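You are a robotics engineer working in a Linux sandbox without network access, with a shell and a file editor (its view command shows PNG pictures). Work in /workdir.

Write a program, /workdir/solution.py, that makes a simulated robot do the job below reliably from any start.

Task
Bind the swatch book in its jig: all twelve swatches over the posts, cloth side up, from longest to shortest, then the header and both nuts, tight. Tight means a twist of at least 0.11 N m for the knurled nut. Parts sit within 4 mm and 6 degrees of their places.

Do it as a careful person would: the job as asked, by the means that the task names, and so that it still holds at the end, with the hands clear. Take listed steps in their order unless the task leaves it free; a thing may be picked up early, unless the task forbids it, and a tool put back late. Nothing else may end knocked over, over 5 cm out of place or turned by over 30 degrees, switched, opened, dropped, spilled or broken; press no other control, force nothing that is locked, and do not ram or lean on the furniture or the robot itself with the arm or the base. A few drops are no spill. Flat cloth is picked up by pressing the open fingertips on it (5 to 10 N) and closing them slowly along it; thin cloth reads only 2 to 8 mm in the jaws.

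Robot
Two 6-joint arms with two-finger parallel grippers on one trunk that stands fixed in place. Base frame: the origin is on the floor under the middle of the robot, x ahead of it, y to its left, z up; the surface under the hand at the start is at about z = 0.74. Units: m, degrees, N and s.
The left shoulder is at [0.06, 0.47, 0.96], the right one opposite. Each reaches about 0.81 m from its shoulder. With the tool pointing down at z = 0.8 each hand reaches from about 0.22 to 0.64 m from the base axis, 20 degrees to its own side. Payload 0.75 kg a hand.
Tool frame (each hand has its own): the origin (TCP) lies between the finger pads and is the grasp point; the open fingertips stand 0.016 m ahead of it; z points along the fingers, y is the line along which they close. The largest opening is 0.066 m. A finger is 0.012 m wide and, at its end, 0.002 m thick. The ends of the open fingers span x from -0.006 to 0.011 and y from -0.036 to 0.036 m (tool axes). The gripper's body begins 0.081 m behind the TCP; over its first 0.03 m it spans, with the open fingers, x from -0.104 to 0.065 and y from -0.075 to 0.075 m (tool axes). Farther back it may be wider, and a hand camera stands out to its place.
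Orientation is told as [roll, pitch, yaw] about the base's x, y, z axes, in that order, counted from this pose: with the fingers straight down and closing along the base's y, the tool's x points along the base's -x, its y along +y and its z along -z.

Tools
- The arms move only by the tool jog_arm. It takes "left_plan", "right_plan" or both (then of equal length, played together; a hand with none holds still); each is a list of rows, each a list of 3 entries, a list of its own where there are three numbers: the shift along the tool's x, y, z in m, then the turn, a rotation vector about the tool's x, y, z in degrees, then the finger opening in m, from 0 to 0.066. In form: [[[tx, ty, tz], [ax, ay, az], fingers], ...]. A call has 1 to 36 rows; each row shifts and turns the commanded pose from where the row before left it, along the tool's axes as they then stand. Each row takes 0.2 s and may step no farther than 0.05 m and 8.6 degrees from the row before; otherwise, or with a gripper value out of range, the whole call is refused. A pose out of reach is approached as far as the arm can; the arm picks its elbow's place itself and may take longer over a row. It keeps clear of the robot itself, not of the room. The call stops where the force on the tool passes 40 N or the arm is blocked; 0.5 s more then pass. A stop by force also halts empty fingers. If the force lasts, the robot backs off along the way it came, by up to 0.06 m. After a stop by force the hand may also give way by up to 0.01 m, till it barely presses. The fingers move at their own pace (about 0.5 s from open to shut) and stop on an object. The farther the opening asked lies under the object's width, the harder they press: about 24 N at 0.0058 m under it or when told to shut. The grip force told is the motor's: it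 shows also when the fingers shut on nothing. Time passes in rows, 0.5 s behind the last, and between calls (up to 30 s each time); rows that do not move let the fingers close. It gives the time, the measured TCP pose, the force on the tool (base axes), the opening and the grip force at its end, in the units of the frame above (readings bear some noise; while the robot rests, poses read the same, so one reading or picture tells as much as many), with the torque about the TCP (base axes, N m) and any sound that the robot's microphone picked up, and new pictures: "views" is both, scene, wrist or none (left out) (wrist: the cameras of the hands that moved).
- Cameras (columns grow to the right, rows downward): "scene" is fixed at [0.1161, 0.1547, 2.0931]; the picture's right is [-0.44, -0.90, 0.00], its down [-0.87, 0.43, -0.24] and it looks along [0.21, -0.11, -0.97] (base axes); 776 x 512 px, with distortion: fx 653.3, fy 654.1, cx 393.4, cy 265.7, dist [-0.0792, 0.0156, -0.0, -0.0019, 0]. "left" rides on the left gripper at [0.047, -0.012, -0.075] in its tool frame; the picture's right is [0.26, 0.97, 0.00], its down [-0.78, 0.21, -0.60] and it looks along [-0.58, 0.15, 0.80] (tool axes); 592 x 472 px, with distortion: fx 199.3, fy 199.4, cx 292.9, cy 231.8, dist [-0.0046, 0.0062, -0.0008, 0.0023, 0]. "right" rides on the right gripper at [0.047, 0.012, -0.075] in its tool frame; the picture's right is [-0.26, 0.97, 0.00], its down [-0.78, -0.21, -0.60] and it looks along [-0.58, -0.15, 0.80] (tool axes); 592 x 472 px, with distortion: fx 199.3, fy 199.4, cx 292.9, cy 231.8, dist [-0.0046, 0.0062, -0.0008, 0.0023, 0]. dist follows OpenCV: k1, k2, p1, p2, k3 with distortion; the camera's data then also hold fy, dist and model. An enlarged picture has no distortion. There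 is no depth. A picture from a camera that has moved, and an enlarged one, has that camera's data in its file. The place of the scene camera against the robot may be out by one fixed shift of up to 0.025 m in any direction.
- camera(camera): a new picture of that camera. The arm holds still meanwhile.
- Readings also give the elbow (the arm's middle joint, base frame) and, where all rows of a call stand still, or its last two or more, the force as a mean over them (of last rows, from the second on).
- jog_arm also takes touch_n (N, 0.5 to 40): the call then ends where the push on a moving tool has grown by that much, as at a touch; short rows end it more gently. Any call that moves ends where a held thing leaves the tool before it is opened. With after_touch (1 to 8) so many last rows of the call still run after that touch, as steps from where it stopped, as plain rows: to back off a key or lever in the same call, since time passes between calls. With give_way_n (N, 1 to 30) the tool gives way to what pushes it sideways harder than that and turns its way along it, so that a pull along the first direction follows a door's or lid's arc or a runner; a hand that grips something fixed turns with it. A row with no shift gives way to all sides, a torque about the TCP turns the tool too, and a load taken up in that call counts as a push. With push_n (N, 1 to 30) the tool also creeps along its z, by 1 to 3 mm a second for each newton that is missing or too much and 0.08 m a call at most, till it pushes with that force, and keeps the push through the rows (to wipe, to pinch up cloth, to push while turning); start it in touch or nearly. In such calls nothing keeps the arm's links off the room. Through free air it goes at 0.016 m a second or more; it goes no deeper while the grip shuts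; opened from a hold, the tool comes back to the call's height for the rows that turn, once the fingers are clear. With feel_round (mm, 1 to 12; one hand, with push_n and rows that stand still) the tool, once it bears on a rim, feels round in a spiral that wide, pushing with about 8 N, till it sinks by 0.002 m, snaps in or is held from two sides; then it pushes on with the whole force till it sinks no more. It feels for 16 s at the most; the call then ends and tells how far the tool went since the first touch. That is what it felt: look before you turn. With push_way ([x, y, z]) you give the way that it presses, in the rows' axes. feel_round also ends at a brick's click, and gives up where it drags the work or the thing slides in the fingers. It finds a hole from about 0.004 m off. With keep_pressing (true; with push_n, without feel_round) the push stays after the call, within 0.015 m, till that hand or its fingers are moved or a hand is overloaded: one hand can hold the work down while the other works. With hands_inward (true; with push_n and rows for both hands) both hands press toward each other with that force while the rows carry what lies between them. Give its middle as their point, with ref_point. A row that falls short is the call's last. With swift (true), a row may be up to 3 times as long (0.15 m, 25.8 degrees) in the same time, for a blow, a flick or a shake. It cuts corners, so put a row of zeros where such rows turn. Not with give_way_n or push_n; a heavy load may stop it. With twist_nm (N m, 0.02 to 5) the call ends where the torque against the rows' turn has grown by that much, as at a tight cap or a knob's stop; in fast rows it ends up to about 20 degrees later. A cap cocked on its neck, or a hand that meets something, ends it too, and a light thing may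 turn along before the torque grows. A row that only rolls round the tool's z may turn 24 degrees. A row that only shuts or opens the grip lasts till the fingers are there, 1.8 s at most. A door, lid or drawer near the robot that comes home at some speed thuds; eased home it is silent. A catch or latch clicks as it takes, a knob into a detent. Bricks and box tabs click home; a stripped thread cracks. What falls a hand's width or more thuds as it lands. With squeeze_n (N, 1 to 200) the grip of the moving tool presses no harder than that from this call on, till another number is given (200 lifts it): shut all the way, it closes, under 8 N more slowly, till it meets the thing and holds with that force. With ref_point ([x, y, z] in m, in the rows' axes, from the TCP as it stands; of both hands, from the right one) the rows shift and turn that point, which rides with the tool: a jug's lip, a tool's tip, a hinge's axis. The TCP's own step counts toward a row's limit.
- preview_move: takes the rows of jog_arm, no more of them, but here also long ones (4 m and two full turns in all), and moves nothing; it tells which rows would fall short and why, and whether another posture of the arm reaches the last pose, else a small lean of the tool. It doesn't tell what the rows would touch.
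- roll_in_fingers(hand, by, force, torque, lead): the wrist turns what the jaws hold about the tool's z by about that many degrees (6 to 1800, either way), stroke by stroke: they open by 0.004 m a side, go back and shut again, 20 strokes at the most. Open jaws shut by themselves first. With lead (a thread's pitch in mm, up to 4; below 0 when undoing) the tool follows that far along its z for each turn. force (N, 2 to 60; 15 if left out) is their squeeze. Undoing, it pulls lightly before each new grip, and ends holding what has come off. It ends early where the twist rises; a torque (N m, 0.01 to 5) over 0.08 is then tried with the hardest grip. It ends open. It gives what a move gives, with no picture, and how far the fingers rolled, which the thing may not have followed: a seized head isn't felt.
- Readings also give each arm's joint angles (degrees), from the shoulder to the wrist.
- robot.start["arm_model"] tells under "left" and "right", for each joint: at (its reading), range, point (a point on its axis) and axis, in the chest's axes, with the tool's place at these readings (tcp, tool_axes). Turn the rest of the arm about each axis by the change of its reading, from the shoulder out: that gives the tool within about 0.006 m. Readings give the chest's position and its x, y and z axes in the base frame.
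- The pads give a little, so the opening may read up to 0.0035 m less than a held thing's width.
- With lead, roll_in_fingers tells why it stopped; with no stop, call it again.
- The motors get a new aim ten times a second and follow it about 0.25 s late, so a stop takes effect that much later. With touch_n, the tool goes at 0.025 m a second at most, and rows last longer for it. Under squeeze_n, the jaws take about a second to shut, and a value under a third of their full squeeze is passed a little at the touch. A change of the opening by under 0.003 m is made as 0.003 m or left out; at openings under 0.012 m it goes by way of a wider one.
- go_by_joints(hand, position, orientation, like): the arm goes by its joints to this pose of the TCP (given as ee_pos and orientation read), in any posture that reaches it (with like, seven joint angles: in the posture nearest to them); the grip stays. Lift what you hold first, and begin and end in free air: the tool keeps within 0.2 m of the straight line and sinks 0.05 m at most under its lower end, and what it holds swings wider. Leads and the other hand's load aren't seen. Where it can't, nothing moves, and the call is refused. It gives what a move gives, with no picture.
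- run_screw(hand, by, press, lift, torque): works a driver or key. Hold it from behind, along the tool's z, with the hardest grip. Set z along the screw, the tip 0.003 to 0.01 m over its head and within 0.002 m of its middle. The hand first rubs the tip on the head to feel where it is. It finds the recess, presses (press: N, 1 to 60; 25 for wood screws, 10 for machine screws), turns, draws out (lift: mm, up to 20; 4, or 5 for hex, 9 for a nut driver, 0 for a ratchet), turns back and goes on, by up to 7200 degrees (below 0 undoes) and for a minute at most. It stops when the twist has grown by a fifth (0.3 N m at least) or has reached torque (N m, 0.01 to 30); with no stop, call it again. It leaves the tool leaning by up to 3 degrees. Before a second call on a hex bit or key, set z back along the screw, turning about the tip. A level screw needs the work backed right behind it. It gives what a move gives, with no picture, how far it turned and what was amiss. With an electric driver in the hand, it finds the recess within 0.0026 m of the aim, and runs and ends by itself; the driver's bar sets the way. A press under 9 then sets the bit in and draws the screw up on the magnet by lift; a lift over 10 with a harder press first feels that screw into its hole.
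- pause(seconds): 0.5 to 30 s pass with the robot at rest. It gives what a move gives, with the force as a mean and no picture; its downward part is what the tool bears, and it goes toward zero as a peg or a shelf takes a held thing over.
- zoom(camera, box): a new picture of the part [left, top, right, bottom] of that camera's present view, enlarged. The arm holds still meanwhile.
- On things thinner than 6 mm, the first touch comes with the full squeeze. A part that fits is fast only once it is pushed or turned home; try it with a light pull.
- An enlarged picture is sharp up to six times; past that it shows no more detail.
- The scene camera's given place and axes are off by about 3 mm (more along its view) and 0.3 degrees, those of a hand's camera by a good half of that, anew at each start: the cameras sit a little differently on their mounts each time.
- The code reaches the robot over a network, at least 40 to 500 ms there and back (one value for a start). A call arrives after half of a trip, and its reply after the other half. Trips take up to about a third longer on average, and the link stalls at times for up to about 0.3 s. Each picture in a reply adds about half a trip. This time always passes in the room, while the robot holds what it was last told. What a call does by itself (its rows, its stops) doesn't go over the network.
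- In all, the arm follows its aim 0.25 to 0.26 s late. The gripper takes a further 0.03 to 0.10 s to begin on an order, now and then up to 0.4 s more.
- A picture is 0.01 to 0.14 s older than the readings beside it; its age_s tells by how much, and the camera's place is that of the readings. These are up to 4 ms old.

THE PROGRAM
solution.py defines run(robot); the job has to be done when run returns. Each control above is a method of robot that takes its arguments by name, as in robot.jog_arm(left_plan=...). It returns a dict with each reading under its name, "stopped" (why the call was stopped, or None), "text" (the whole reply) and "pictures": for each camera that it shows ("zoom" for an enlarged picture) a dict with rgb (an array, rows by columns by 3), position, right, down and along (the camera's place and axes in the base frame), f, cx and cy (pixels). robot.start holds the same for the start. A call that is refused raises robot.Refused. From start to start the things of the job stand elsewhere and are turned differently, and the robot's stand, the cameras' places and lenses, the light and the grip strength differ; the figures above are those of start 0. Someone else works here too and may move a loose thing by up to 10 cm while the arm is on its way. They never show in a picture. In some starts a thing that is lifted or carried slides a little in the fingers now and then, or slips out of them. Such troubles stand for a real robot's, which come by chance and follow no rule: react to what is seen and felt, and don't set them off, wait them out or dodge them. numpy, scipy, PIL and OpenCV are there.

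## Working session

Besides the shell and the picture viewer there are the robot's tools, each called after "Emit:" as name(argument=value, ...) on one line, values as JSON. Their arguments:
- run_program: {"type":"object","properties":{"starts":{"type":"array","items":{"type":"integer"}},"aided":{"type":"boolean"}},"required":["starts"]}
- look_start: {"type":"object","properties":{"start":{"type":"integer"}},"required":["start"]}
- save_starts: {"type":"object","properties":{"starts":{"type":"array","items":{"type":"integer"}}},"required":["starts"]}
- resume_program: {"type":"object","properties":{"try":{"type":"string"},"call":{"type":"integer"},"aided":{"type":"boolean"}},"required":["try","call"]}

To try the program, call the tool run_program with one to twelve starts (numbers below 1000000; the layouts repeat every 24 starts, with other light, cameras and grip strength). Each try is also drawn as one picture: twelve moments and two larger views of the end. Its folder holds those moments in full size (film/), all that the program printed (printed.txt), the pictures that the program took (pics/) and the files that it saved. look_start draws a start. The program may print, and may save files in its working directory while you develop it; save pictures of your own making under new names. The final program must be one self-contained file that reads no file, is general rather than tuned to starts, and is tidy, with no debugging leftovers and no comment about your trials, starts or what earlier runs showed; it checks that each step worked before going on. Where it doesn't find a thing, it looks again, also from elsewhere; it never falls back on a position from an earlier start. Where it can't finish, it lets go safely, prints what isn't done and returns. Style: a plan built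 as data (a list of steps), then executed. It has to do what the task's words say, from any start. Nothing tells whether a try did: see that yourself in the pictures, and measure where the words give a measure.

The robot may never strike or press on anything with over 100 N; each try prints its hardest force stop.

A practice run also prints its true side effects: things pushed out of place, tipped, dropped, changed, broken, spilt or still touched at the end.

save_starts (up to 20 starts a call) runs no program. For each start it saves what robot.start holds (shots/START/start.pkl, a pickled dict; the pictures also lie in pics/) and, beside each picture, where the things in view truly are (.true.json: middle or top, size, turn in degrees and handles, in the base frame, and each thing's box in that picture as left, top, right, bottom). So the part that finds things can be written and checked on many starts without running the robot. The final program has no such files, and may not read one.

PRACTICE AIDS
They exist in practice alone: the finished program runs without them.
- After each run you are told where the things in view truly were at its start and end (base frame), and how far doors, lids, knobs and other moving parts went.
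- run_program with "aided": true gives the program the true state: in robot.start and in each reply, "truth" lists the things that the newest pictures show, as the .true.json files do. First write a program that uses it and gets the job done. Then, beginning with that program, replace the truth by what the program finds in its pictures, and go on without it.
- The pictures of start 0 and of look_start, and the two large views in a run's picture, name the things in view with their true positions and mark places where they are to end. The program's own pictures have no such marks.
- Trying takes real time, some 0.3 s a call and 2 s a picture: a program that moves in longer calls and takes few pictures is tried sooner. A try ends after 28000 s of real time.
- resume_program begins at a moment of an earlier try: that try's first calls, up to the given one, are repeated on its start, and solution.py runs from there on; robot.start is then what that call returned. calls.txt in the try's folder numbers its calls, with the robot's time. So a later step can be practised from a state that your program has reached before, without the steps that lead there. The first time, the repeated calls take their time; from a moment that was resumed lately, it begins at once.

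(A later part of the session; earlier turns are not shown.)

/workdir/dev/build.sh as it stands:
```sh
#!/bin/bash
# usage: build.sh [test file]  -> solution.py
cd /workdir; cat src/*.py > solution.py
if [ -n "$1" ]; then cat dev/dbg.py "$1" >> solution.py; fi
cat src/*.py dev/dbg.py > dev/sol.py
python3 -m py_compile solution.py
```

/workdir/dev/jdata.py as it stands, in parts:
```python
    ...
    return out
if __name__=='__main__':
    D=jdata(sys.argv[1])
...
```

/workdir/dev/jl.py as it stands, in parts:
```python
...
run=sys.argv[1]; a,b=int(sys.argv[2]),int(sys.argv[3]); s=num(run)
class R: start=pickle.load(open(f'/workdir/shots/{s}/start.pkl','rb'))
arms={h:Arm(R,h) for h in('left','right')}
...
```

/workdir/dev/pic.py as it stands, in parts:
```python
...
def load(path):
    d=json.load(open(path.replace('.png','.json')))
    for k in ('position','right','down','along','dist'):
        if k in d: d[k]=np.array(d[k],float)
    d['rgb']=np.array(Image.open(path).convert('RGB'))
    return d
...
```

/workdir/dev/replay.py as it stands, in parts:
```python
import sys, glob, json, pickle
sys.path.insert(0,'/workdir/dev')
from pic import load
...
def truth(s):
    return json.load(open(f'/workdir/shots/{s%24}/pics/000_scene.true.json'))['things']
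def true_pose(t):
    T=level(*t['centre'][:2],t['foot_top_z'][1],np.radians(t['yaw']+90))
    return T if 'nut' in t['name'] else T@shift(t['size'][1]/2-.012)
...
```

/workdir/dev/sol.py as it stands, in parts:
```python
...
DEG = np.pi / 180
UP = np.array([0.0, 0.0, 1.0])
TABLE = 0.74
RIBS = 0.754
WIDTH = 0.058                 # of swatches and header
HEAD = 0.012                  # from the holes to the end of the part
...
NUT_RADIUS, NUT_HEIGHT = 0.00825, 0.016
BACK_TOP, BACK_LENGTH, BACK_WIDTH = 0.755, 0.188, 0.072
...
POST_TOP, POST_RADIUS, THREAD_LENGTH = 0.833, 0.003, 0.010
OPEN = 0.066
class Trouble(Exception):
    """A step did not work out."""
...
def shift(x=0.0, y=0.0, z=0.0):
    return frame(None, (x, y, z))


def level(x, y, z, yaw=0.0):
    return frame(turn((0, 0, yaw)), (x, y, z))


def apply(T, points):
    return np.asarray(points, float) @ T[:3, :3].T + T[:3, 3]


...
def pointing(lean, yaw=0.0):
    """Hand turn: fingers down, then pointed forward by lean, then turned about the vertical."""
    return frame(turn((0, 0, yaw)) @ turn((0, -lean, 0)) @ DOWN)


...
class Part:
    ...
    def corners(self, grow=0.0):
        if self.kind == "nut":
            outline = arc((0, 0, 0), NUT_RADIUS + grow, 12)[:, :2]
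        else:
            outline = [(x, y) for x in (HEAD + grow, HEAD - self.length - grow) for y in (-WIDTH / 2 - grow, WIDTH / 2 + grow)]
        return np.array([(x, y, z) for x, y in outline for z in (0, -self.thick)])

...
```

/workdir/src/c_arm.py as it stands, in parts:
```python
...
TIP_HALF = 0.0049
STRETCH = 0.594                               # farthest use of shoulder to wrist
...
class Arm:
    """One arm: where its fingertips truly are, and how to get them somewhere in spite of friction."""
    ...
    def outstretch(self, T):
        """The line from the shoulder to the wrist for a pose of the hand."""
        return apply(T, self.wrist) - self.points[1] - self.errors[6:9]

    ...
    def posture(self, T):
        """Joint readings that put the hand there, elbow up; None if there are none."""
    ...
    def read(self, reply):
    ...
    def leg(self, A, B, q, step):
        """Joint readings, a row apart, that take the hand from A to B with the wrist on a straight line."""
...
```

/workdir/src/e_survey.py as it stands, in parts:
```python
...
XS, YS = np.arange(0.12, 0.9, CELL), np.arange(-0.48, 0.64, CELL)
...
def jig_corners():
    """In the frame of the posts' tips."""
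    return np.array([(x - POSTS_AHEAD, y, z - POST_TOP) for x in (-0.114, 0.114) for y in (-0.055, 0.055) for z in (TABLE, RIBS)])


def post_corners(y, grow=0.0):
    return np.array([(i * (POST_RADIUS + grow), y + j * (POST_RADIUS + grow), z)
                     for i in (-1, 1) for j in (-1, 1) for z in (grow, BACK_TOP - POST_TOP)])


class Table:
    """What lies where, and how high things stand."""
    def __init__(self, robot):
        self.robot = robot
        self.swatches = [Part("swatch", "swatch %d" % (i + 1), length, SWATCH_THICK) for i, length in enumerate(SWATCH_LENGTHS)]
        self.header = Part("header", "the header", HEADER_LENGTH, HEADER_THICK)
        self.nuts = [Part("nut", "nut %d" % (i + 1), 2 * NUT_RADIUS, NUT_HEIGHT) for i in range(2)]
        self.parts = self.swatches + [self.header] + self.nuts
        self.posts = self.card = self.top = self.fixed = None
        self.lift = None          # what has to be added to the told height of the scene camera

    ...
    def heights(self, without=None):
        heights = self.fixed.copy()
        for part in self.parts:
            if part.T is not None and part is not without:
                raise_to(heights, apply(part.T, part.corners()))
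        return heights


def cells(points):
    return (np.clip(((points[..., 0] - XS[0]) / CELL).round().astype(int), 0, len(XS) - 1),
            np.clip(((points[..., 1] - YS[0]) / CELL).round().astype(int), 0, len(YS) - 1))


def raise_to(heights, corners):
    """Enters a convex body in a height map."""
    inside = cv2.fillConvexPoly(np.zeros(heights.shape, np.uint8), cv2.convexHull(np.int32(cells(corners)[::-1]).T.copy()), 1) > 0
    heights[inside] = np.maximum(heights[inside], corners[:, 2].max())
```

View /tmp/m.png

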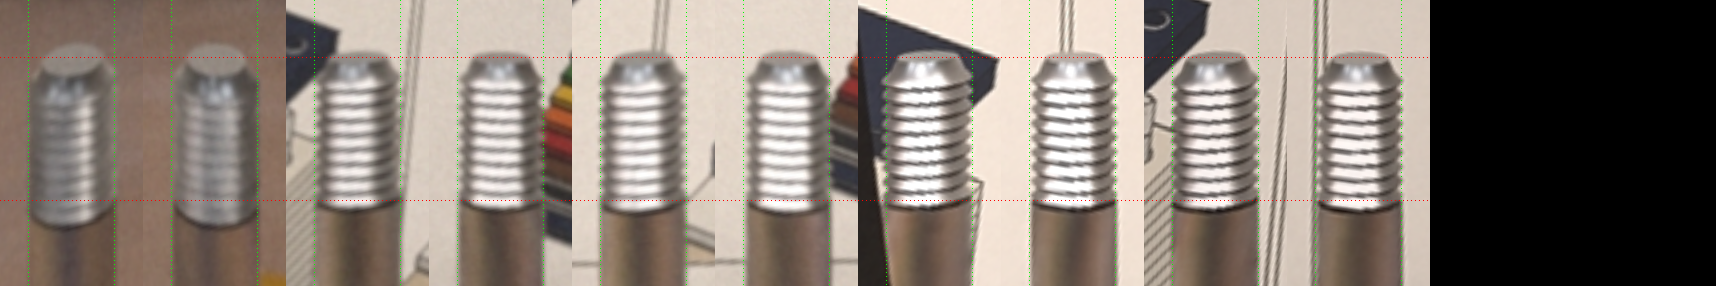

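```bash
cd /workdir; cat > src/g_route.py <<'E'
# ---------------------------------------------------------------- which hand takes a part, and how

HOVER = 0.028                 # above a grasp, from where the part is looked at
RELAY_COST = 2.5


@dataclass
class Leg:
    """One carry: an arm, the pose of its hand in the part's frame, and where the part is set down on the way."""
    arm: Arm
    grasp: np.ndarray
    cost: float
    stop: np.ndarray = None


def finger_points(opening):
    depth = np.r_[0:0.03:0.003, 0.03:0.1:0.008]
    rims = [np.c_[x * (TIP_HALF + 0.38 * depth), side * (opening / 2 + y + slope * depth), -depth]
            for side in (-1, 1) for x, y, slope in ((-1, 0, 0.11), (1, 0, 0.11), (-0.6, 0.0025, 0.47), (0.6, 0.0025, 0.47))]
    return np.vstack(rims)


def body_points():
    body = np.mgrid[-0.106:0.064:13j, -0.075:0.075:11j, -0.16:-0.097:2j].reshape(3, -1).T
    camera = np.mgrid[0.03:0.064:3j, -0.036:0.036:5j, -0.09:-0.076:2j].reshape(3, -1).T
    return np.vstack([body, camera])


class Room:
    """The heights around a part, widened by what the fingers and the hand's body have to keep off."""

    def __init__(self, table, part):
        self.heights = table.heights(without=part)
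        self.near = cv2.dilate(self.heights, np.ones((4, 4)))
        self.wide = cv2.dilate(self.heights, np.ones((19, 19)))
        self.fingers, self.body = finger_points(opening_for(part)), body_points()

    def admits(self, T, fingers=True):
        tips, body = apply(T, self.fingers), apply(T, self.body)
        return bool(np.all(body[:, 2] > self.wide[cells(body)] + 0.006)
                    and (not fingers or np.all(tips[:, 2] > self.near[cells(tips)] - 0.0025)))


def opening_for(part):
    return 0.028 if part.kind == "nut" else OPEN


def grasps_of(part):
    """Grasps across a flat part's width, with the fingers' lower corners level with its underside."""
    balance = -part.middle()[0]
    for behind in (balance, balance - 0.02, balance + 0.02):
        if 0.008 < behind < part.length - HEAD - 0.008:
            for lean in np.arange(-30, 41, 5) * DEG:
                depth = part.thick - TIP_HALF * abs(np.sin(lean))
                yield shift(-behind, 0, -depth) @ pointing(lean), (lean / (32 * DEG)) ** 2 + 20 * abs(behind - balance)


def strain(arm, T, rise):
    """What it costs to work with the hand here and that much higher; infinite beyond its reach."""
    span = arm.outstretch(T)
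    stretch = max(np.linalg.norm(span), np.linalg.norm(span + rise * UP))
    return np.inf if stretch > STRETCH else (max(stretch - 0.55, 0) / 0.04) ** 2


def workable(arm, room, T, fingers=True):
    return room.admits(T, fingers) and arm.posture(T) is not None


def stack_top(table):
    return BACK_TOP + sum(part.thick for part in table.parts if part.placed and part.kind != "nut")


def final_legs(arms, table, room, part):
    """The grasps with which a flat part can be brought down over the posts."""
    seat = shift(z=stack_top(table) + part.thick + 0.004 - POST_TOP) @ table.posts
    legs = [Leg(arm, G, cost + strain(arm, seat @ G, POST_TOP + part.thick + 0.012 - seat[2, 3]))
            for arm in arms for G, cost in grasps_of(part)]
    return [leg for leg in legs if leg.cost < np.inf and workable(leg.arm, room, seat @ leg.grasp, fingers=False)]


def free_stops(table, room, part):
    """Places where a part can be set down: on bare table, or on the ribs that another swatch has left."""
    x0, x1, half = HEAD - part.length, HEAD, WIDTH / 2
    if part.kind == "nut":
        x0, x1, half = -NUT_RADIUS, NUT_RADIUS, NUT_RADIUS
    outline = np.array([(x, y, 0) for x in np.linspace(x0, x1, int(part.length / 0.008) + 2) for y in np.linspace(-half, half, 7)])
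    core = part.middle() + 0.55 * (outline - part.middle())
    crowded = cv2.dilate(room.heights, np.ones((13, 13)))
    middles = np.mgrid[0.2:0.62:0.008, -0.25:0.35:0.015, 0:1:1j].reshape(3, -1).T
    for yaw in [0] if part.kind == "nut" else np.arange(-180, 180, 15) * DEG:
        T = level(0, 0, TABLE + part.thick, yaw) @ shift(*-part.middle())
        free = np.all(crowded[cells(middles[:, None] + apply(T, outline))] < TABLE + 0.001, axis=1)
        for middle in middles[free][np.all(table.top[cells(middles[free][:, None] + apply(T, core))], axis=1)]:
            yield shift(*middle) @ T
    for middle in table.slots if part.kind == "swatch" else []:
        for yaw in np.array([0, -15, 15, 180, 165, 195]) * DEG:
            T = middle @ level(0, 0, 0, yaw) @ shift(*-part.middle())
            if np.all(crowded[cells(apply(T, outline))] < RIBS + 0.0015):
                yield T


def route(arms, table, part):
    """The first leg of the best way to the posts: straight there, or to a stop from which a hand gets there."""
    room = Room(table, part)
    finals = final_legs(arms, table, room, part)
    firsts = [Leg(arm, G, cost + strain(arm, part.T @ G, 0.012)) for arm in arms for G, cost in grasps_of(part)]
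    firsts = [leg for leg in firsts if leg.cost < np.inf and workable(leg.arm, room, part.T @ leg.grasp)]
    direct = [Leg(leg.arm, leg.grasp, leg.cost + strain(leg.arm, part.T @ leg.grasp, 0.012)) for leg in finals]
    direct = [leg for leg in direct if leg.cost < np.inf and workable(leg.arm, room, part.T @ leg.grasp)]
    best = min(direct, key=lambda leg: leg.cost, default=Leg(None, None, np.inf))
    if firsts and finals and best.cost > RELAY_COST:
        stops = np.array(list(free_stops(table, room, part))).reshape(-1, 4, 4)
        put, take = (np.array([leg.cost + strains(leg.arm, stops @ leg.grasp, 0.012) for leg in legs]) for legs in (firsts, finals))
        totals = RELAY_COST + put.min(0) + take.min(0)
        for k in np.argsort(totals):
            if totals[k] >= best.cost:
                break
            chosen = [next((i for i in np.argsort(costs[:, k]) if costs[i, k] < np.inf
                            and workable(legs[i].arm, room, stops[k] @ legs[i].grasp)), None)
                      for legs, costs in ((firsts, put), (finals, take))]
            if None not in chosen and RELAY_COST + put[chosen[0], k] + take[chosen[1], k] < best.cost:
                first = firsts[chosen[0]]
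                best = Leg(first.arm, first.grasp, RELAY_COST + put[chosen[0], k] + take[chosen[1], k], stops[k])
                best.then = finals[chosen[1]]
    if best.arm is None:
        raise Trouble("no hand can bring %s to the posts" % part.name)
    return best


E
python3 - <<'E'
p='/workdir/src/g_route.py'; s=open(p).read()
s=s.replace('''    span = arm.outstretch(T)
    stretch = max(np.linalg.norm(span), np.linalg.norm(span + rise * UP))
    return np.inf if stretch > STRETCH else (max(stretch - 0.55, 0) / 0.04) ** 2
''','''    span = arm.outstretch(T)
    stretch = np.maximum(np.linalg.norm(span, axis=-1), np.linalg.norm(span + rise * UP, axis=-1))
    return np.where(stretch > STRETCH - 0.002, np.inf, (np.maximum(stretch - 0.55, 0) / 0.04) ** 2)
''').replace("strains(","strain(")
open(p,'w').write(s)
p='/workdir/src/c_arm.py'; s=open(p).read()
s=s.replace("return apply(T, self.wrist) - self.points[1] - self.errors[6:9]","return T[..., :3, :3] @ self.wrist + T[..., :3, 3] - self.points[1] - self.errors[6:9]")
open(p,'w').write(s)
p='/workdir/src/e_survey.py'; s=open(p).read()
s=s.replace("        self.lift = None ","        self.slots = []           # the middles of the places where swatches lay on ribs\n        self.lift = None ")
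open(p,'w').write(s)
E
cat > dev/synth.py <<'E'
import sys,time; sys.path.insert(0,'/workdir/dev')
from replay import *
JIG={0:(.452,.02),1:(.402,.12),2:(.452,.02),3:(.452,.07),4:(.402,.12),5:(.452,.02),7:(.452,.02),8:(.452,-.03),10:(.502,.07),12:(.452,.07),14:(.452,-.03),15:(.452,.12),20:(.452,.02),22:(.502,.07),23:(.502,.12)}
def synth(s):
    class R: start=pickle.load(open(f'/workdir/shots/{s}/start.pkl','rb'))
    arms=[Arm(R,h) for h in('left','right')]; tb=Table(None); tr=truth(s)
    names='black brown red orange yellow green teal blue purple pink beige white'.split()
    g=lambda n:[t for t in tr if t['name'].startswith(n)]
    for p,n in zip(tb.swatches,names):
        if g(n): p.T=true_pose(g(n)[0])
    tb.header.T=true_pose(g('book header')[0])
    for p,t in zip(tb.nuts,g('knurled')): p.T=true_pose(t)
    j=g('swatch book back')[0]['centre'][:2] if g('swatch book back') else JIG[s]
    tb.posts=level(j[0]+.076,j[1],POST_TOP)
    X,Y=np.meshgrid(XS,YS,indexing='ij'); tb.top=np.uint8(X>j[0]-.212); tb.fixed=np.full(X.shape,TABLE,np.float32)
    for near,far in((2,6),(3,7)):
        a,b=[tb.swatches[k].T@shift(*tb.swatches[k].middle()) for k in(near,far)]
        c=a.copy(); c[:3,3]=(a[:3,3]+b[:3,3])/2
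        raise_to(tb.fixed,apply(c,[[x,y,-.005] for x in(-.12,.12) for y in(-.127,.127)]))
    for p in tb.swatches: raise_to(tb.fixed,apply(p.T,p.corners())*[1,1,0]+[0,0,RIBS])
    raise_to(tb.fixed,apply(tb.posts,jig_corners()))
    for y in(-.02,.02): raise_to(tb.fixed,apply(tb.posts,post_corners(y)))
    tb.fixed=np.maximum(tb.fixed,np.float32(np.where(X>j[0]+.235,RIBS+2*(X-j[0]-.235),TABLE)))
    return arms,tb
def lean_of(G): return round(np.arctan2(G[0,2],-G[2,2])/DEG)
if __name__=='__main__':
  for s in map(int,sys.argv[1:]):
    try: arms,tb=synth(s)
    except Exception as e: print(s,'synth',repr(e)); continue
    out=[]; t0=time.time()
    for p in tb.swatches+[tb.header]:
        try:
            l=route(arms,tb,p); o='%s%d'%(l.arm.name[0],lean_of(l.grasp))
            if l.stop is not None: o+='>%s>%s%d'%('rib' if l.stop[2,3]>.755 else 'tab',l.then.arm.name[0],lean_of(l.then.grasp))
            out.append(o+'(%.1f)'%l.cost)
        except Trouble as e: out.append('FAIL')
        if p.kind=='swatch': tb.slots.append(p.T@shift(*p.middle()))
        p.T=shift(z=stack_top(tb)+p.thick-POST_TOP)@tb.posts; p.placed=True
    print(s,tb.posts[:2,3],' '.join(out),'%.0fs'%(time.time()-t0),flush=True)
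E
dev/build.sh; (python3 dev/synth.py 0 1 2 3 4 5 6 7 8 9 10 11 > /tmp/a.txt 2>&1 & python3 dev/synth.py 12 13 14 15 16 17 18 19 20 21 22 23 > /tmp/b.txt 2>&1; wait); cat /tmp/a.txt /tmp/b.txt
```

```text
0 [0.53 0.02] r30(1.2) l20(0.5) r30(1.4) l20(0.6) r35(1.6) l25(0.7) r35(1.7) l25(0.9) r35(2.0) r35(2.1) l30(1.1) l30(1.2) r40(2.5) 4s
1 [0.48 0.12] l5(0.1) l0(0.0) r0>tab>l0(2.5) l0(0.0) r0>tab>l0(2.5) l0(0.0) r10>tab>l0(2.7) l0(0.0) l35(2.4) r0>tab>l0(2.5) l0(0.0) l0(0.0) l0(0.0) 5s
2 [0.53 0.02] r30(1.2) l20(0.5) r30(1.4) l20(0.6) r35(1.6) l25(0.7) r35(1.7) l25(0.9) r35(2.0) r35(2.1) l30(1.1) l30(1.2) l30(1.3) 3s
3 [0.53 0.07] r0>tab>l5(2.6) l10(0.1) r0>tab>l10(2.6) l10(0.1) r0>tab>l10(2.7) l10(0.2) r10>tab>l15(2.9) l15(0.3) r20>tab>l15(3.2) r10>tab>l15(2.9) l20(0.4) l20(0.4) l20(0.5) 4s
4 [0.48 0.12] l5(0.0) l0(0.0) r0>tab>l0(2.5) l0(0.0) r0>tab>l0(2.5) l0(0.0) r15>tab>l0(2.8) l0(0.0) l30(1.7) r5>tab>l0(2.5) l0(0.0) l0(0.0) l0(0.0) 4s
5 [0.53 0.02] r30(1.2) l20(0.5) r30(1.4) l20(0.6) r35(1.6) l25(0.7) r35(1.7) l25(0.9) r35(1.9) r35(2.0) l30(1.1) l30(1.2) l0>tab>l30(3.8) 3s
6 [0.53 0.07] l25(0.9) l10(0.1) r0>rib>l20(3.1) l10(0.1) r0>rib>l20(3.1) l10(0.2) r0>rib>l20(3.1) l15(0.3) r20>tab>l15(3.3) r0>rib>l20(3.1) l20(0.4) l20(0.4) l15(0.7) 4s
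7 [0.53 0.02] r30(1.2) l20(0.5) r30(1.4) l20(0.6) r35(1.6) l25(0.7) r35(1.7) l25(0.9) r35(2.0) r35(2.1) l30(1.1) l30(1.2) l25(1.5) 3s
8 [ 0.53 -0.03] r15(0.4) l35(1.6) r20(0.4) l35(1.8) r20(0.5) l35(2.0) r25(0.7) l35(2.2) r25(0.8) r25(0.8) l40(2.5) l40(2.6) l0>tab>r30(3.6) 3s
9 [0.58 0.07] r5>tab>l20(3.0) l20(0.4) r0>tab>l20(3.0) l20(0.5) r0>tab>l20(3.1) l25(0.7) r35>tab>l25(4.9) l25(0.8) FAIL r30>tab>l25(4.5) l30(1.0) l30(1.0) l30(1.2) 3s
10 [0.58 0.07] FAIL l20(0.4) r0>rib>l30(4.2) l20(0.5) r0>rib>l30(4.2) l25(0.7) r25>tab>l25(3.8) l25(0.7) r30>tab>l25(4.8) r15>tab>l25(3.6) l30(1.0) l30(1.0) l30(1.2) 3s
11 [0.53 0.12] l10(0.1) l0(0.0) l30(1.2) l0(0.0) r0>tab>l0(2.5) l5(0.0) r10>tab>l5(2.6) l5(0.0) r35>tab>l5(4.4) r0>tab>l5(2.6) l10(0.1) l10(0.1) l10(0.1) 4s
12 [0.53 0.07] l25(0.9) l10(0.1) r0>rib>l20(3.1) l10(0.1) r0>rib>l20(3.1) l10(0.2) r0>tab>l15(2.7) l15(0.2) r15>tab>l15(3.1) r0>tab>l15(2.8) l20(0.4) l20(0.4) l20(0.5) 5s
13 [0.53 0.02] r30(1.2) l20(0.5) r30(1.4) l20(0.6) r35(1.6) l25(0.7) r35(1.7) l25(0.9) r35(2.0) r35(2.0) l30(1.1) l30(1.2) l30(1.3) 3s
14 [ 0.53 -0.03] r15(0.3) l35(1.6) r20(0.4) l35(1.8) r20(0.5) l35(2.0) r20(0.7) l35(2.2) r25(0.8) r25(0.8) l40(2.5) l40(2.6) l0>tab>r30(3.6) 3s
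15 [0.53 0.12] l15(0.3) l0(0.0) l35(1.6) l0(0.0) r0>tab>l0(2.5) l5(0.0) r10>tab>l5(2.7) l5(0.0) r35>tab>l5(4.9) r0>tab>l5(2.6) l10(0.1) l10(0.1) l-20>tab>l10(3.0) 4s
16 [0.53 0.02] r30(1.2) l15(0.6) r30(1.4) l20(0.6) r35(1.6) l25(0.7) r35(1.7) l25(0.9) r35(2.0) r35(2.0) l30(1.1) l30(1.2) l30(1.3) 3s
17 [0.58 0.12] r0>tab>l5(2.6) l10(0.1) r0>tab>l10(2.6) l10(0.1) r0>tab>l10(2.7) l15(0.2) r30>tab>l15(3.9) l15(0.3) r35>tab>l15(4.8) r25>tab>l20(3.7) l20(0.4) l20(0.5) FAIL 4s
18 [ 0.48 -0.03] r5(0.1) l25(0.9) r10(0.1) l25(1.0) r10(0.1) l30(1.1) r15(0.2) l30(1.3) r15(0.3) r15(0.3) l30(1.5) l35(1.6) r20(0.5) 4s
19 [0.48 0.07] l20(0.9) l0(0.0) r35(2.3) l0(0.0) r35(2.5) l0(0.0) r5>tab>l5(2.5) l5(0.0) r40(2.9) r0>tab>l5(2.5) l5(0.1) l10(0.1) FAIL 4s
20 [0.53 0.02] r30(1.2) l15(0.6) r30(1.4) l20(0.6) r35(1.6) l25(0.7) r35(1.7) l25(0.9) r35(1.9) r35(2.0) l30(1.1) l30(1.2) l25(2.3) 3s
21 [0.53 0.07] l20(0.5) l10(0.1) r0>rib>l15(2.8) l10(0.1) r0>rib>l15(2.8) l10(0.2) r5>rib>l15(2.9) l15(0.2) r25>tab>l15(3.7) r0>rib>l20(2.9) l20(0.4) l20(0.4) l20(0.5) 3s
22 [0.58 0.07] FAIL l20(0.4) r-5>tab>l20(3.1) l20(0.5) r0>tab>l20(3.1) l25(0.7) r15>tab>l25(3.4) l25(0.8) r30>tab>l25(4.4) r5>tab>l25(3.4) l30(1.0) l30(1.0) l0>tab>l30(3.7) 3s
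23 [0.58 0.12] l25(0.8) l10(0.1) r15>rib>l20(3.3) l10(0.1) r15>rib>l20(3.3) l15(0.2) r30>tab>l15(3.9) l15(0.3) FAIL r20>tab>l20(3.3) l20(0.4) l20(0.5) l20(0.6) 3s
```

```bash
cd /workdir; ls; ls src dev; wc -l src/*.py; cat src/a_geometry.py src/b_view.py
```

```text
__pycache__
dev
pics
runs
shots
solution.py
src
start0
dev:
ba.py
build.sh
calfit.py
dbg.py
jdata.py
jl.py
kin.py
lib0.py
mont.py
pic.py
replay.py
sol.py
synth.py
t_cal.py
t_survey.py
vis.py

src:
a_geometry.py
b_view.py
c_arm.py
d_parts.py
e_survey.py
f_calibrate.py
g_route.py
  108 src/a_geometry.py
  156 src/b_view.py
  290 src/c_arm.py
  250 src/d_parts.py
  169 src/e_survey.py
   83 src/f_calibrate.py
  129 src/g_route.py
 1185 total
"""Binds the swatch book: twelve swatches over the posts, longest first, then header and nuts.

Lengths are in metres and angles in radians, except where the robot's interface asks for degrees.
A pose is a 4 x 4 matrix. A flat part's frame lies on its top face midway between its holes, with
x toward the holed end; a nut's frame lies on its top; a hand's frame lies between its fingertips.
"""
from dataclasses import dataclass, field

import cv2
import numpy as np
from scipy import ndimage
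from scipy.optimize import least_squares
from scipy.spatial.transform import Rotation

DEG = np.pi / 180
UP = np.array([0.0, 0.0, 1.0])
TABLE = 0.74
RIBS = 0.754

WIDTH = 0.058                 # of swatches and header
HEAD = 0.012                  # from the holes to the end of the part
HOLE_Y = 0.020
SWATCH_LENGTHS = [0.172 - 0.010 * i for i in range(12)]
SWATCH_THICK, SWATCH_HOLE = 0.005, 0.00365
HEADER_LENGTH, HEADER_THICK, HEADER_HOLE = 0.042, 0.010, 0.004
NUT_RADIUS, NUT_HEIGHT = 0.00825, 0.016
BACK_TOP, BACK_LENGTH, BACK_WIDTH = 0.755, 0.188, 0.072
POSTS_AHEAD = 0.076           # of the middle of the book's back
POST_TOP, POST_RADIUS, THREAD_LENGTH = 0.833, 0.003, 0.010
OPEN = 0.066


class Trouble(Exception):
    """A step did not work out."""


# ---------------------------------------------------------------- poses

inv = np.linalg.inv


def unit(v):
    v = np.asarray(v, float)
    return v / np.maximum(np.linalg.norm(v, axis=-1, keepdims=True), 1e-12)


def turn(rotvec):
    return cv2.Rodrigues(np.array(rotvec, float))[0]


def turn_of(R):
    return Rotation.from_matrix(R[:3, :3]).as_rotvec()


def frame(R=None, p=(0, 0, 0)):
    T = np.eye(4)
    T[:3, 3] = p
    if R is not None:
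        T[:3, :3] = R
    return T


def shift(x=0.0, y=0.0, z=0.0):
    return frame(None, (x, y, z))


def level(x, y, z, yaw=0.0):
    return frame(turn((0, 0, yaw)), (x, y, z))


def apply(T, points):
    return np.asarray(points, float) @ T[:3, :3].T + T[:3, 3]


def nudge(T, d):
    return T @ frame(turn(d[3:6]), d[:3])


def gap(A, B):
    """Shift and turn from pose A to pose B, in A's axes."""
    D = inv(A) @ B
    return np.r_[D[:3, 3], turn_of(D)]


def heading(T):
    return np.arctan2(-T[0, 1], T[1, 1])


def tilt(T):
    return np.arccos(np.clip(T[2, 2], -1, 1))


def levelled(T):
    return level(*T[:3, 3], heading(T))


def wrap(angle):
    return (angle + np.pi) % (2 * np.pi) - np.pi


DOWN = np.diag([-1.0, 1.0, -1.0])


def pointing(lean, yaw=0.0):
    """Hand turn: fingers down, then pointed forward by lean, then turned about the vertical."""
    return frame(turn((0, 0, yaw)) @ turn((0, -lean, 0)) @ DOWN)


# ---------------------------------------------------------------- pictures and model fitting

class View:
    """A picture with its camera."""

    def __init__(self, picture):
        self.img = picture["rgb"].astype(np.float32)
        self.height, self.width = self.img.shape[:2]
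        self.focal = np.array([picture["f"], picture.get("fy", picture["f"])])
        self.centre = np.array([picture["cx"], picture["cy"]])
        self.dist = np.array(picture.get("dist", np.zeros(5)), float)
        axes = np.array([picture["right"], picture["down"], picture["along"]]).T
        self.T = frame(Rotation.from_matrix(axes).as_matrix(), picture["position"])
        self.covered = np.zeros((self.height, self.width), np.uint8)

    def pixels(self, local):
        depth = np.maximum(local[..., 2], 1e-3)
        x, y = local[..., 0] / depth, local[..., 1] / depth
        k1, k2, p1, p2, k3 = self.dist
        r = np.minimum(x * x + y * y, 5)
        g = 1 + k1 * r + k2 * r * r + k3 * r ** 3
        bent = [x * g + 2 * p1 * x * y + p2 * (r + 2 * x * x), y * g + p1 * (r + 2 * y * y) + 2 * p2 * x * y]
        return np.stack(bent, -1) * self.focal + self.centre

    def project(self, points, T=np.eye(4)):
        return self.pixels(apply(inv(self.T) @ T, points))

    def scale(self, point):
        """Pixels to the metre at a point."""
        return self.focal[0] / max(apply(inv(self.T), point)[2], 1e-3)

    def shows(self, uv, margin=2):
        u, v = uv[..., 0], uv[..., 1]
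        inside = (u > margin) & (u < self.width - 1 - margin) & (v > margin) & (v < self.height - 1 - margin)
        rows, cols = np.clip(v, 0, self.height - 1).astype(int), np.clip(u, 0, self.width - 1).astype(int)
        return inside & (self.covered[rows, cols] == 0)

    def sample(self, uv):
        grid = np.asarray(uv, np.float32).reshape(len(uv), -1, 2)
        values = cv2.remap(self.img, grid[..., 0], grid[..., 1], cv2.INTER_LINEAR, borderMode=cv2.BORDER_REPLICATE)
        return values.reshape(np.shape(uv)[:-1] + (3,))

    def cover(self, points, T=np.eye(4), margin=0.0):
        """Marks the outline of a convex body as hiding what is behind it."""
        hull = cv2.convexHull(np.clip(self.project(points, T), -9000, 9000).round().astype(np.int32))
        cv2.fillConvexPoly(self.covered, hull, 1)
        if margin >= 1:
            cv2.polylines(self.covered, [hull], True, 1, int(2 * margin))

    def patch(self, T, xs, ys):
        """The picture on a grid in a pose's xy plane, where it is seen, and the grid's points."""
        grid = np.stack(list(np.meshgrid(xs, ys, indexing="ij")) + [np.zeros((len(xs), len(ys)))], -1)
        local = apply(inv(self.T) @ T, grid)
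        uv = self.pixels(local)
        return self.sample(uv), self.shows(uv) & (local[..., 2] > 0.02), apply(T, grid)

    def colour(self, T, xs, ys):
        values, seen, _ = self.patch(T, xs, ys)
        return np.median(values[seen], axis=0) if seen.sum() >= 3 else None


def whiteness(rgb):
    return rgb.min(-1)


def darkness(rgb):
    return -rgb.mean(-1)


def any_colour(rgb):
    return rgb


def likeness(colour):
    return any_colour if colour is None else lambda rgb: -np.linalg.norm(rgb - colour, axis=-1) / np.sqrt(3)


def line(a, b, outward, count):
    """Edge samples, one to a row: place, tangent, outward direction."""
    a, b = np.array(a, float), np.array(b, float)
    along = (np.arange(count)[:, None] + 0.5) / count
    return np.c_[a + along * (b - a), np.tile(unit(b - a), (count, 1)), np.tile(outward, (count, 1))]


def arc(centre, radius, count, outward=1, start=0.0, span=2 * np.pi):
    angle = start + (np.arange(count) + 0.5) * span / count
    ray = np.c_[np.cos(angle), np.sin(angle), np.zeros(count)]
    return np.c_[np.array(centre) + radius * ray, np.cross(UP, ray), outward * ray]


def find_edges(view, edges, local, reach, channel):
    """Looks across each edge sample for a fall of the channel (for any step, if it has colours)."""
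    uv = view.pixels(apply(local, edges[:, :3]))
    along = unit(view.pixels(apply(local, edges[:, :3] + 1e-4 * edges[:, 3:6])) - uv)
    normal = np.c_[-along[:, 1], along[:, 0]]
    outward = view.pixels(apply(local, edges[:, :3] + 1e-4 * edges[:, 6:9])) - uv
    normal *= np.where((outward * normal).sum(1) < 0, -1, 1)[:, None]
    steps = np.arange(-reach - 2, reach + 2.01, 0.5)
    across = uv[:, None] + steps[None, :, None] * normal[:, None]
    profile = channel(sum(view.sample(across + k * along[:, None]) for k in (-1.5, 0, 1.5)) / 3)
    fall = profile[:, :-2] - profile[:, 2:]
    fall = (fall[:, :-2] + 2 * fall[:, 1:-1] + fall[:, 2:]) / 4
    if fall.ndim == 3:
        fall = np.linalg.norm(fall, axis=2) / np.sqrt(3)
    steps = steps[2:-2]
    peak = np.argmax((fall * np.exp(-0.5 * (steps / reach) ** 2))[:, 1:-1], axis=1) + 1
    a, b, c = (fall[np.arange(len(peak)), peak + k] for k in (-1, 0, 1))
    offset = steps[peak] + 0.5 * np.clip(0.5 * (a - c) / np.minimum(a - 2 * b + c, -1e-6), -1, 1)
    found = uv + offset[:, None] * normal
    seen = view.shows(uv) & view.shows(found)
    return found, normal, seen, np.clip((b - 1.5) / 5, 0, 1)


@dataclass
class Fit:
    T: np.ndarray
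    seen: np.ndarray          # for each group of edges, the share that the picture shows
    support: np.ndarray       # and the share of those that lie on an edge of the picture
    weight: np.ndarray        # inverse covariance of the pose, in its own axes


def fit_pose(view, groups, start, doubt, search, prior=None):
    """Moves a model till its edges lie on those of the picture.

    groups(pose) lists (edges, channel, roughness); doubt is that of the prior pose along and about
    its axes; search is how far from the start the edges are looked for. As blur moves an edge
    toward its dark side, each group may also swell or shrink a little.
    """
    to_camera = inv(view.T)
    local = to_camera @ start
    anchor = local if prior is None else to_camera @ prior
    scale = view.scale(start[:3, 3])
    member = np.vstack([np.tile(row, (len(e), 1)) for row, (e, _, _) in zip(np.eye(len(groups(start))), groups(start))])
    swell = np.zeros(member.shape[1])
    firmness = 1 / np.r_[doubt, swell + 0.4] ** 2
    for reach in np.geomspace(max(search * scale, 3.0), max(2.0, 0.0005 * scale), 5):
        sets = groups(view.T @ local)
        points = np.vstack([e[:, :3] for e, _, _ in sets])
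        parts = [find_edges(view, e, local, reach, channel) for e, channel, _ in sets]
        found, normal, seen, clear = (np.concatenate(column) for column in zip(*parts))
        noise = member @ [np.hypot(0.4, rough * scale) for _, _, rough in sets]

        def misses(pose):
            return ((view.pixels(apply(pose, points)) - found) * normal).sum(1) + member @ swell
        slope = np.c_[np.array([(misses(nudge(local, 1e-5 * d)) - misses(local)) / 1e-5 for d in np.eye(6)]).T, member]
        for _ in range(4):
            miss = misses(local)
            trust = seen * clear / (1 + (miss / np.hypot(reach / 4, noise)) ** 2) ** 2 / noise ** 2
            weight = slope.T @ (trust[:, None] * slope) + np.diag(firmness)
            step = -np.linalg.solve(weight, slope.T @ (trust * miss) + firmness * np.r_[gap(anchor, local), swell])
            local, swell = nudge(local, step[:6]), swell + step[6:]
    good = seen & (clear > 0.3) & (abs(misses(local)) < 2 * noise + 0.3)
    weight = weight[:6, :6] - weight[:6, 6:] @ np.linalg.solve(weight[6:, 6:], weight[6:, :6]) - np.diag(firmness[:6])
    return Fit(view.T @ local, seen @ member / member.sum(0), good @ member / np.maximum(seen @ member, 1), weight)
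```

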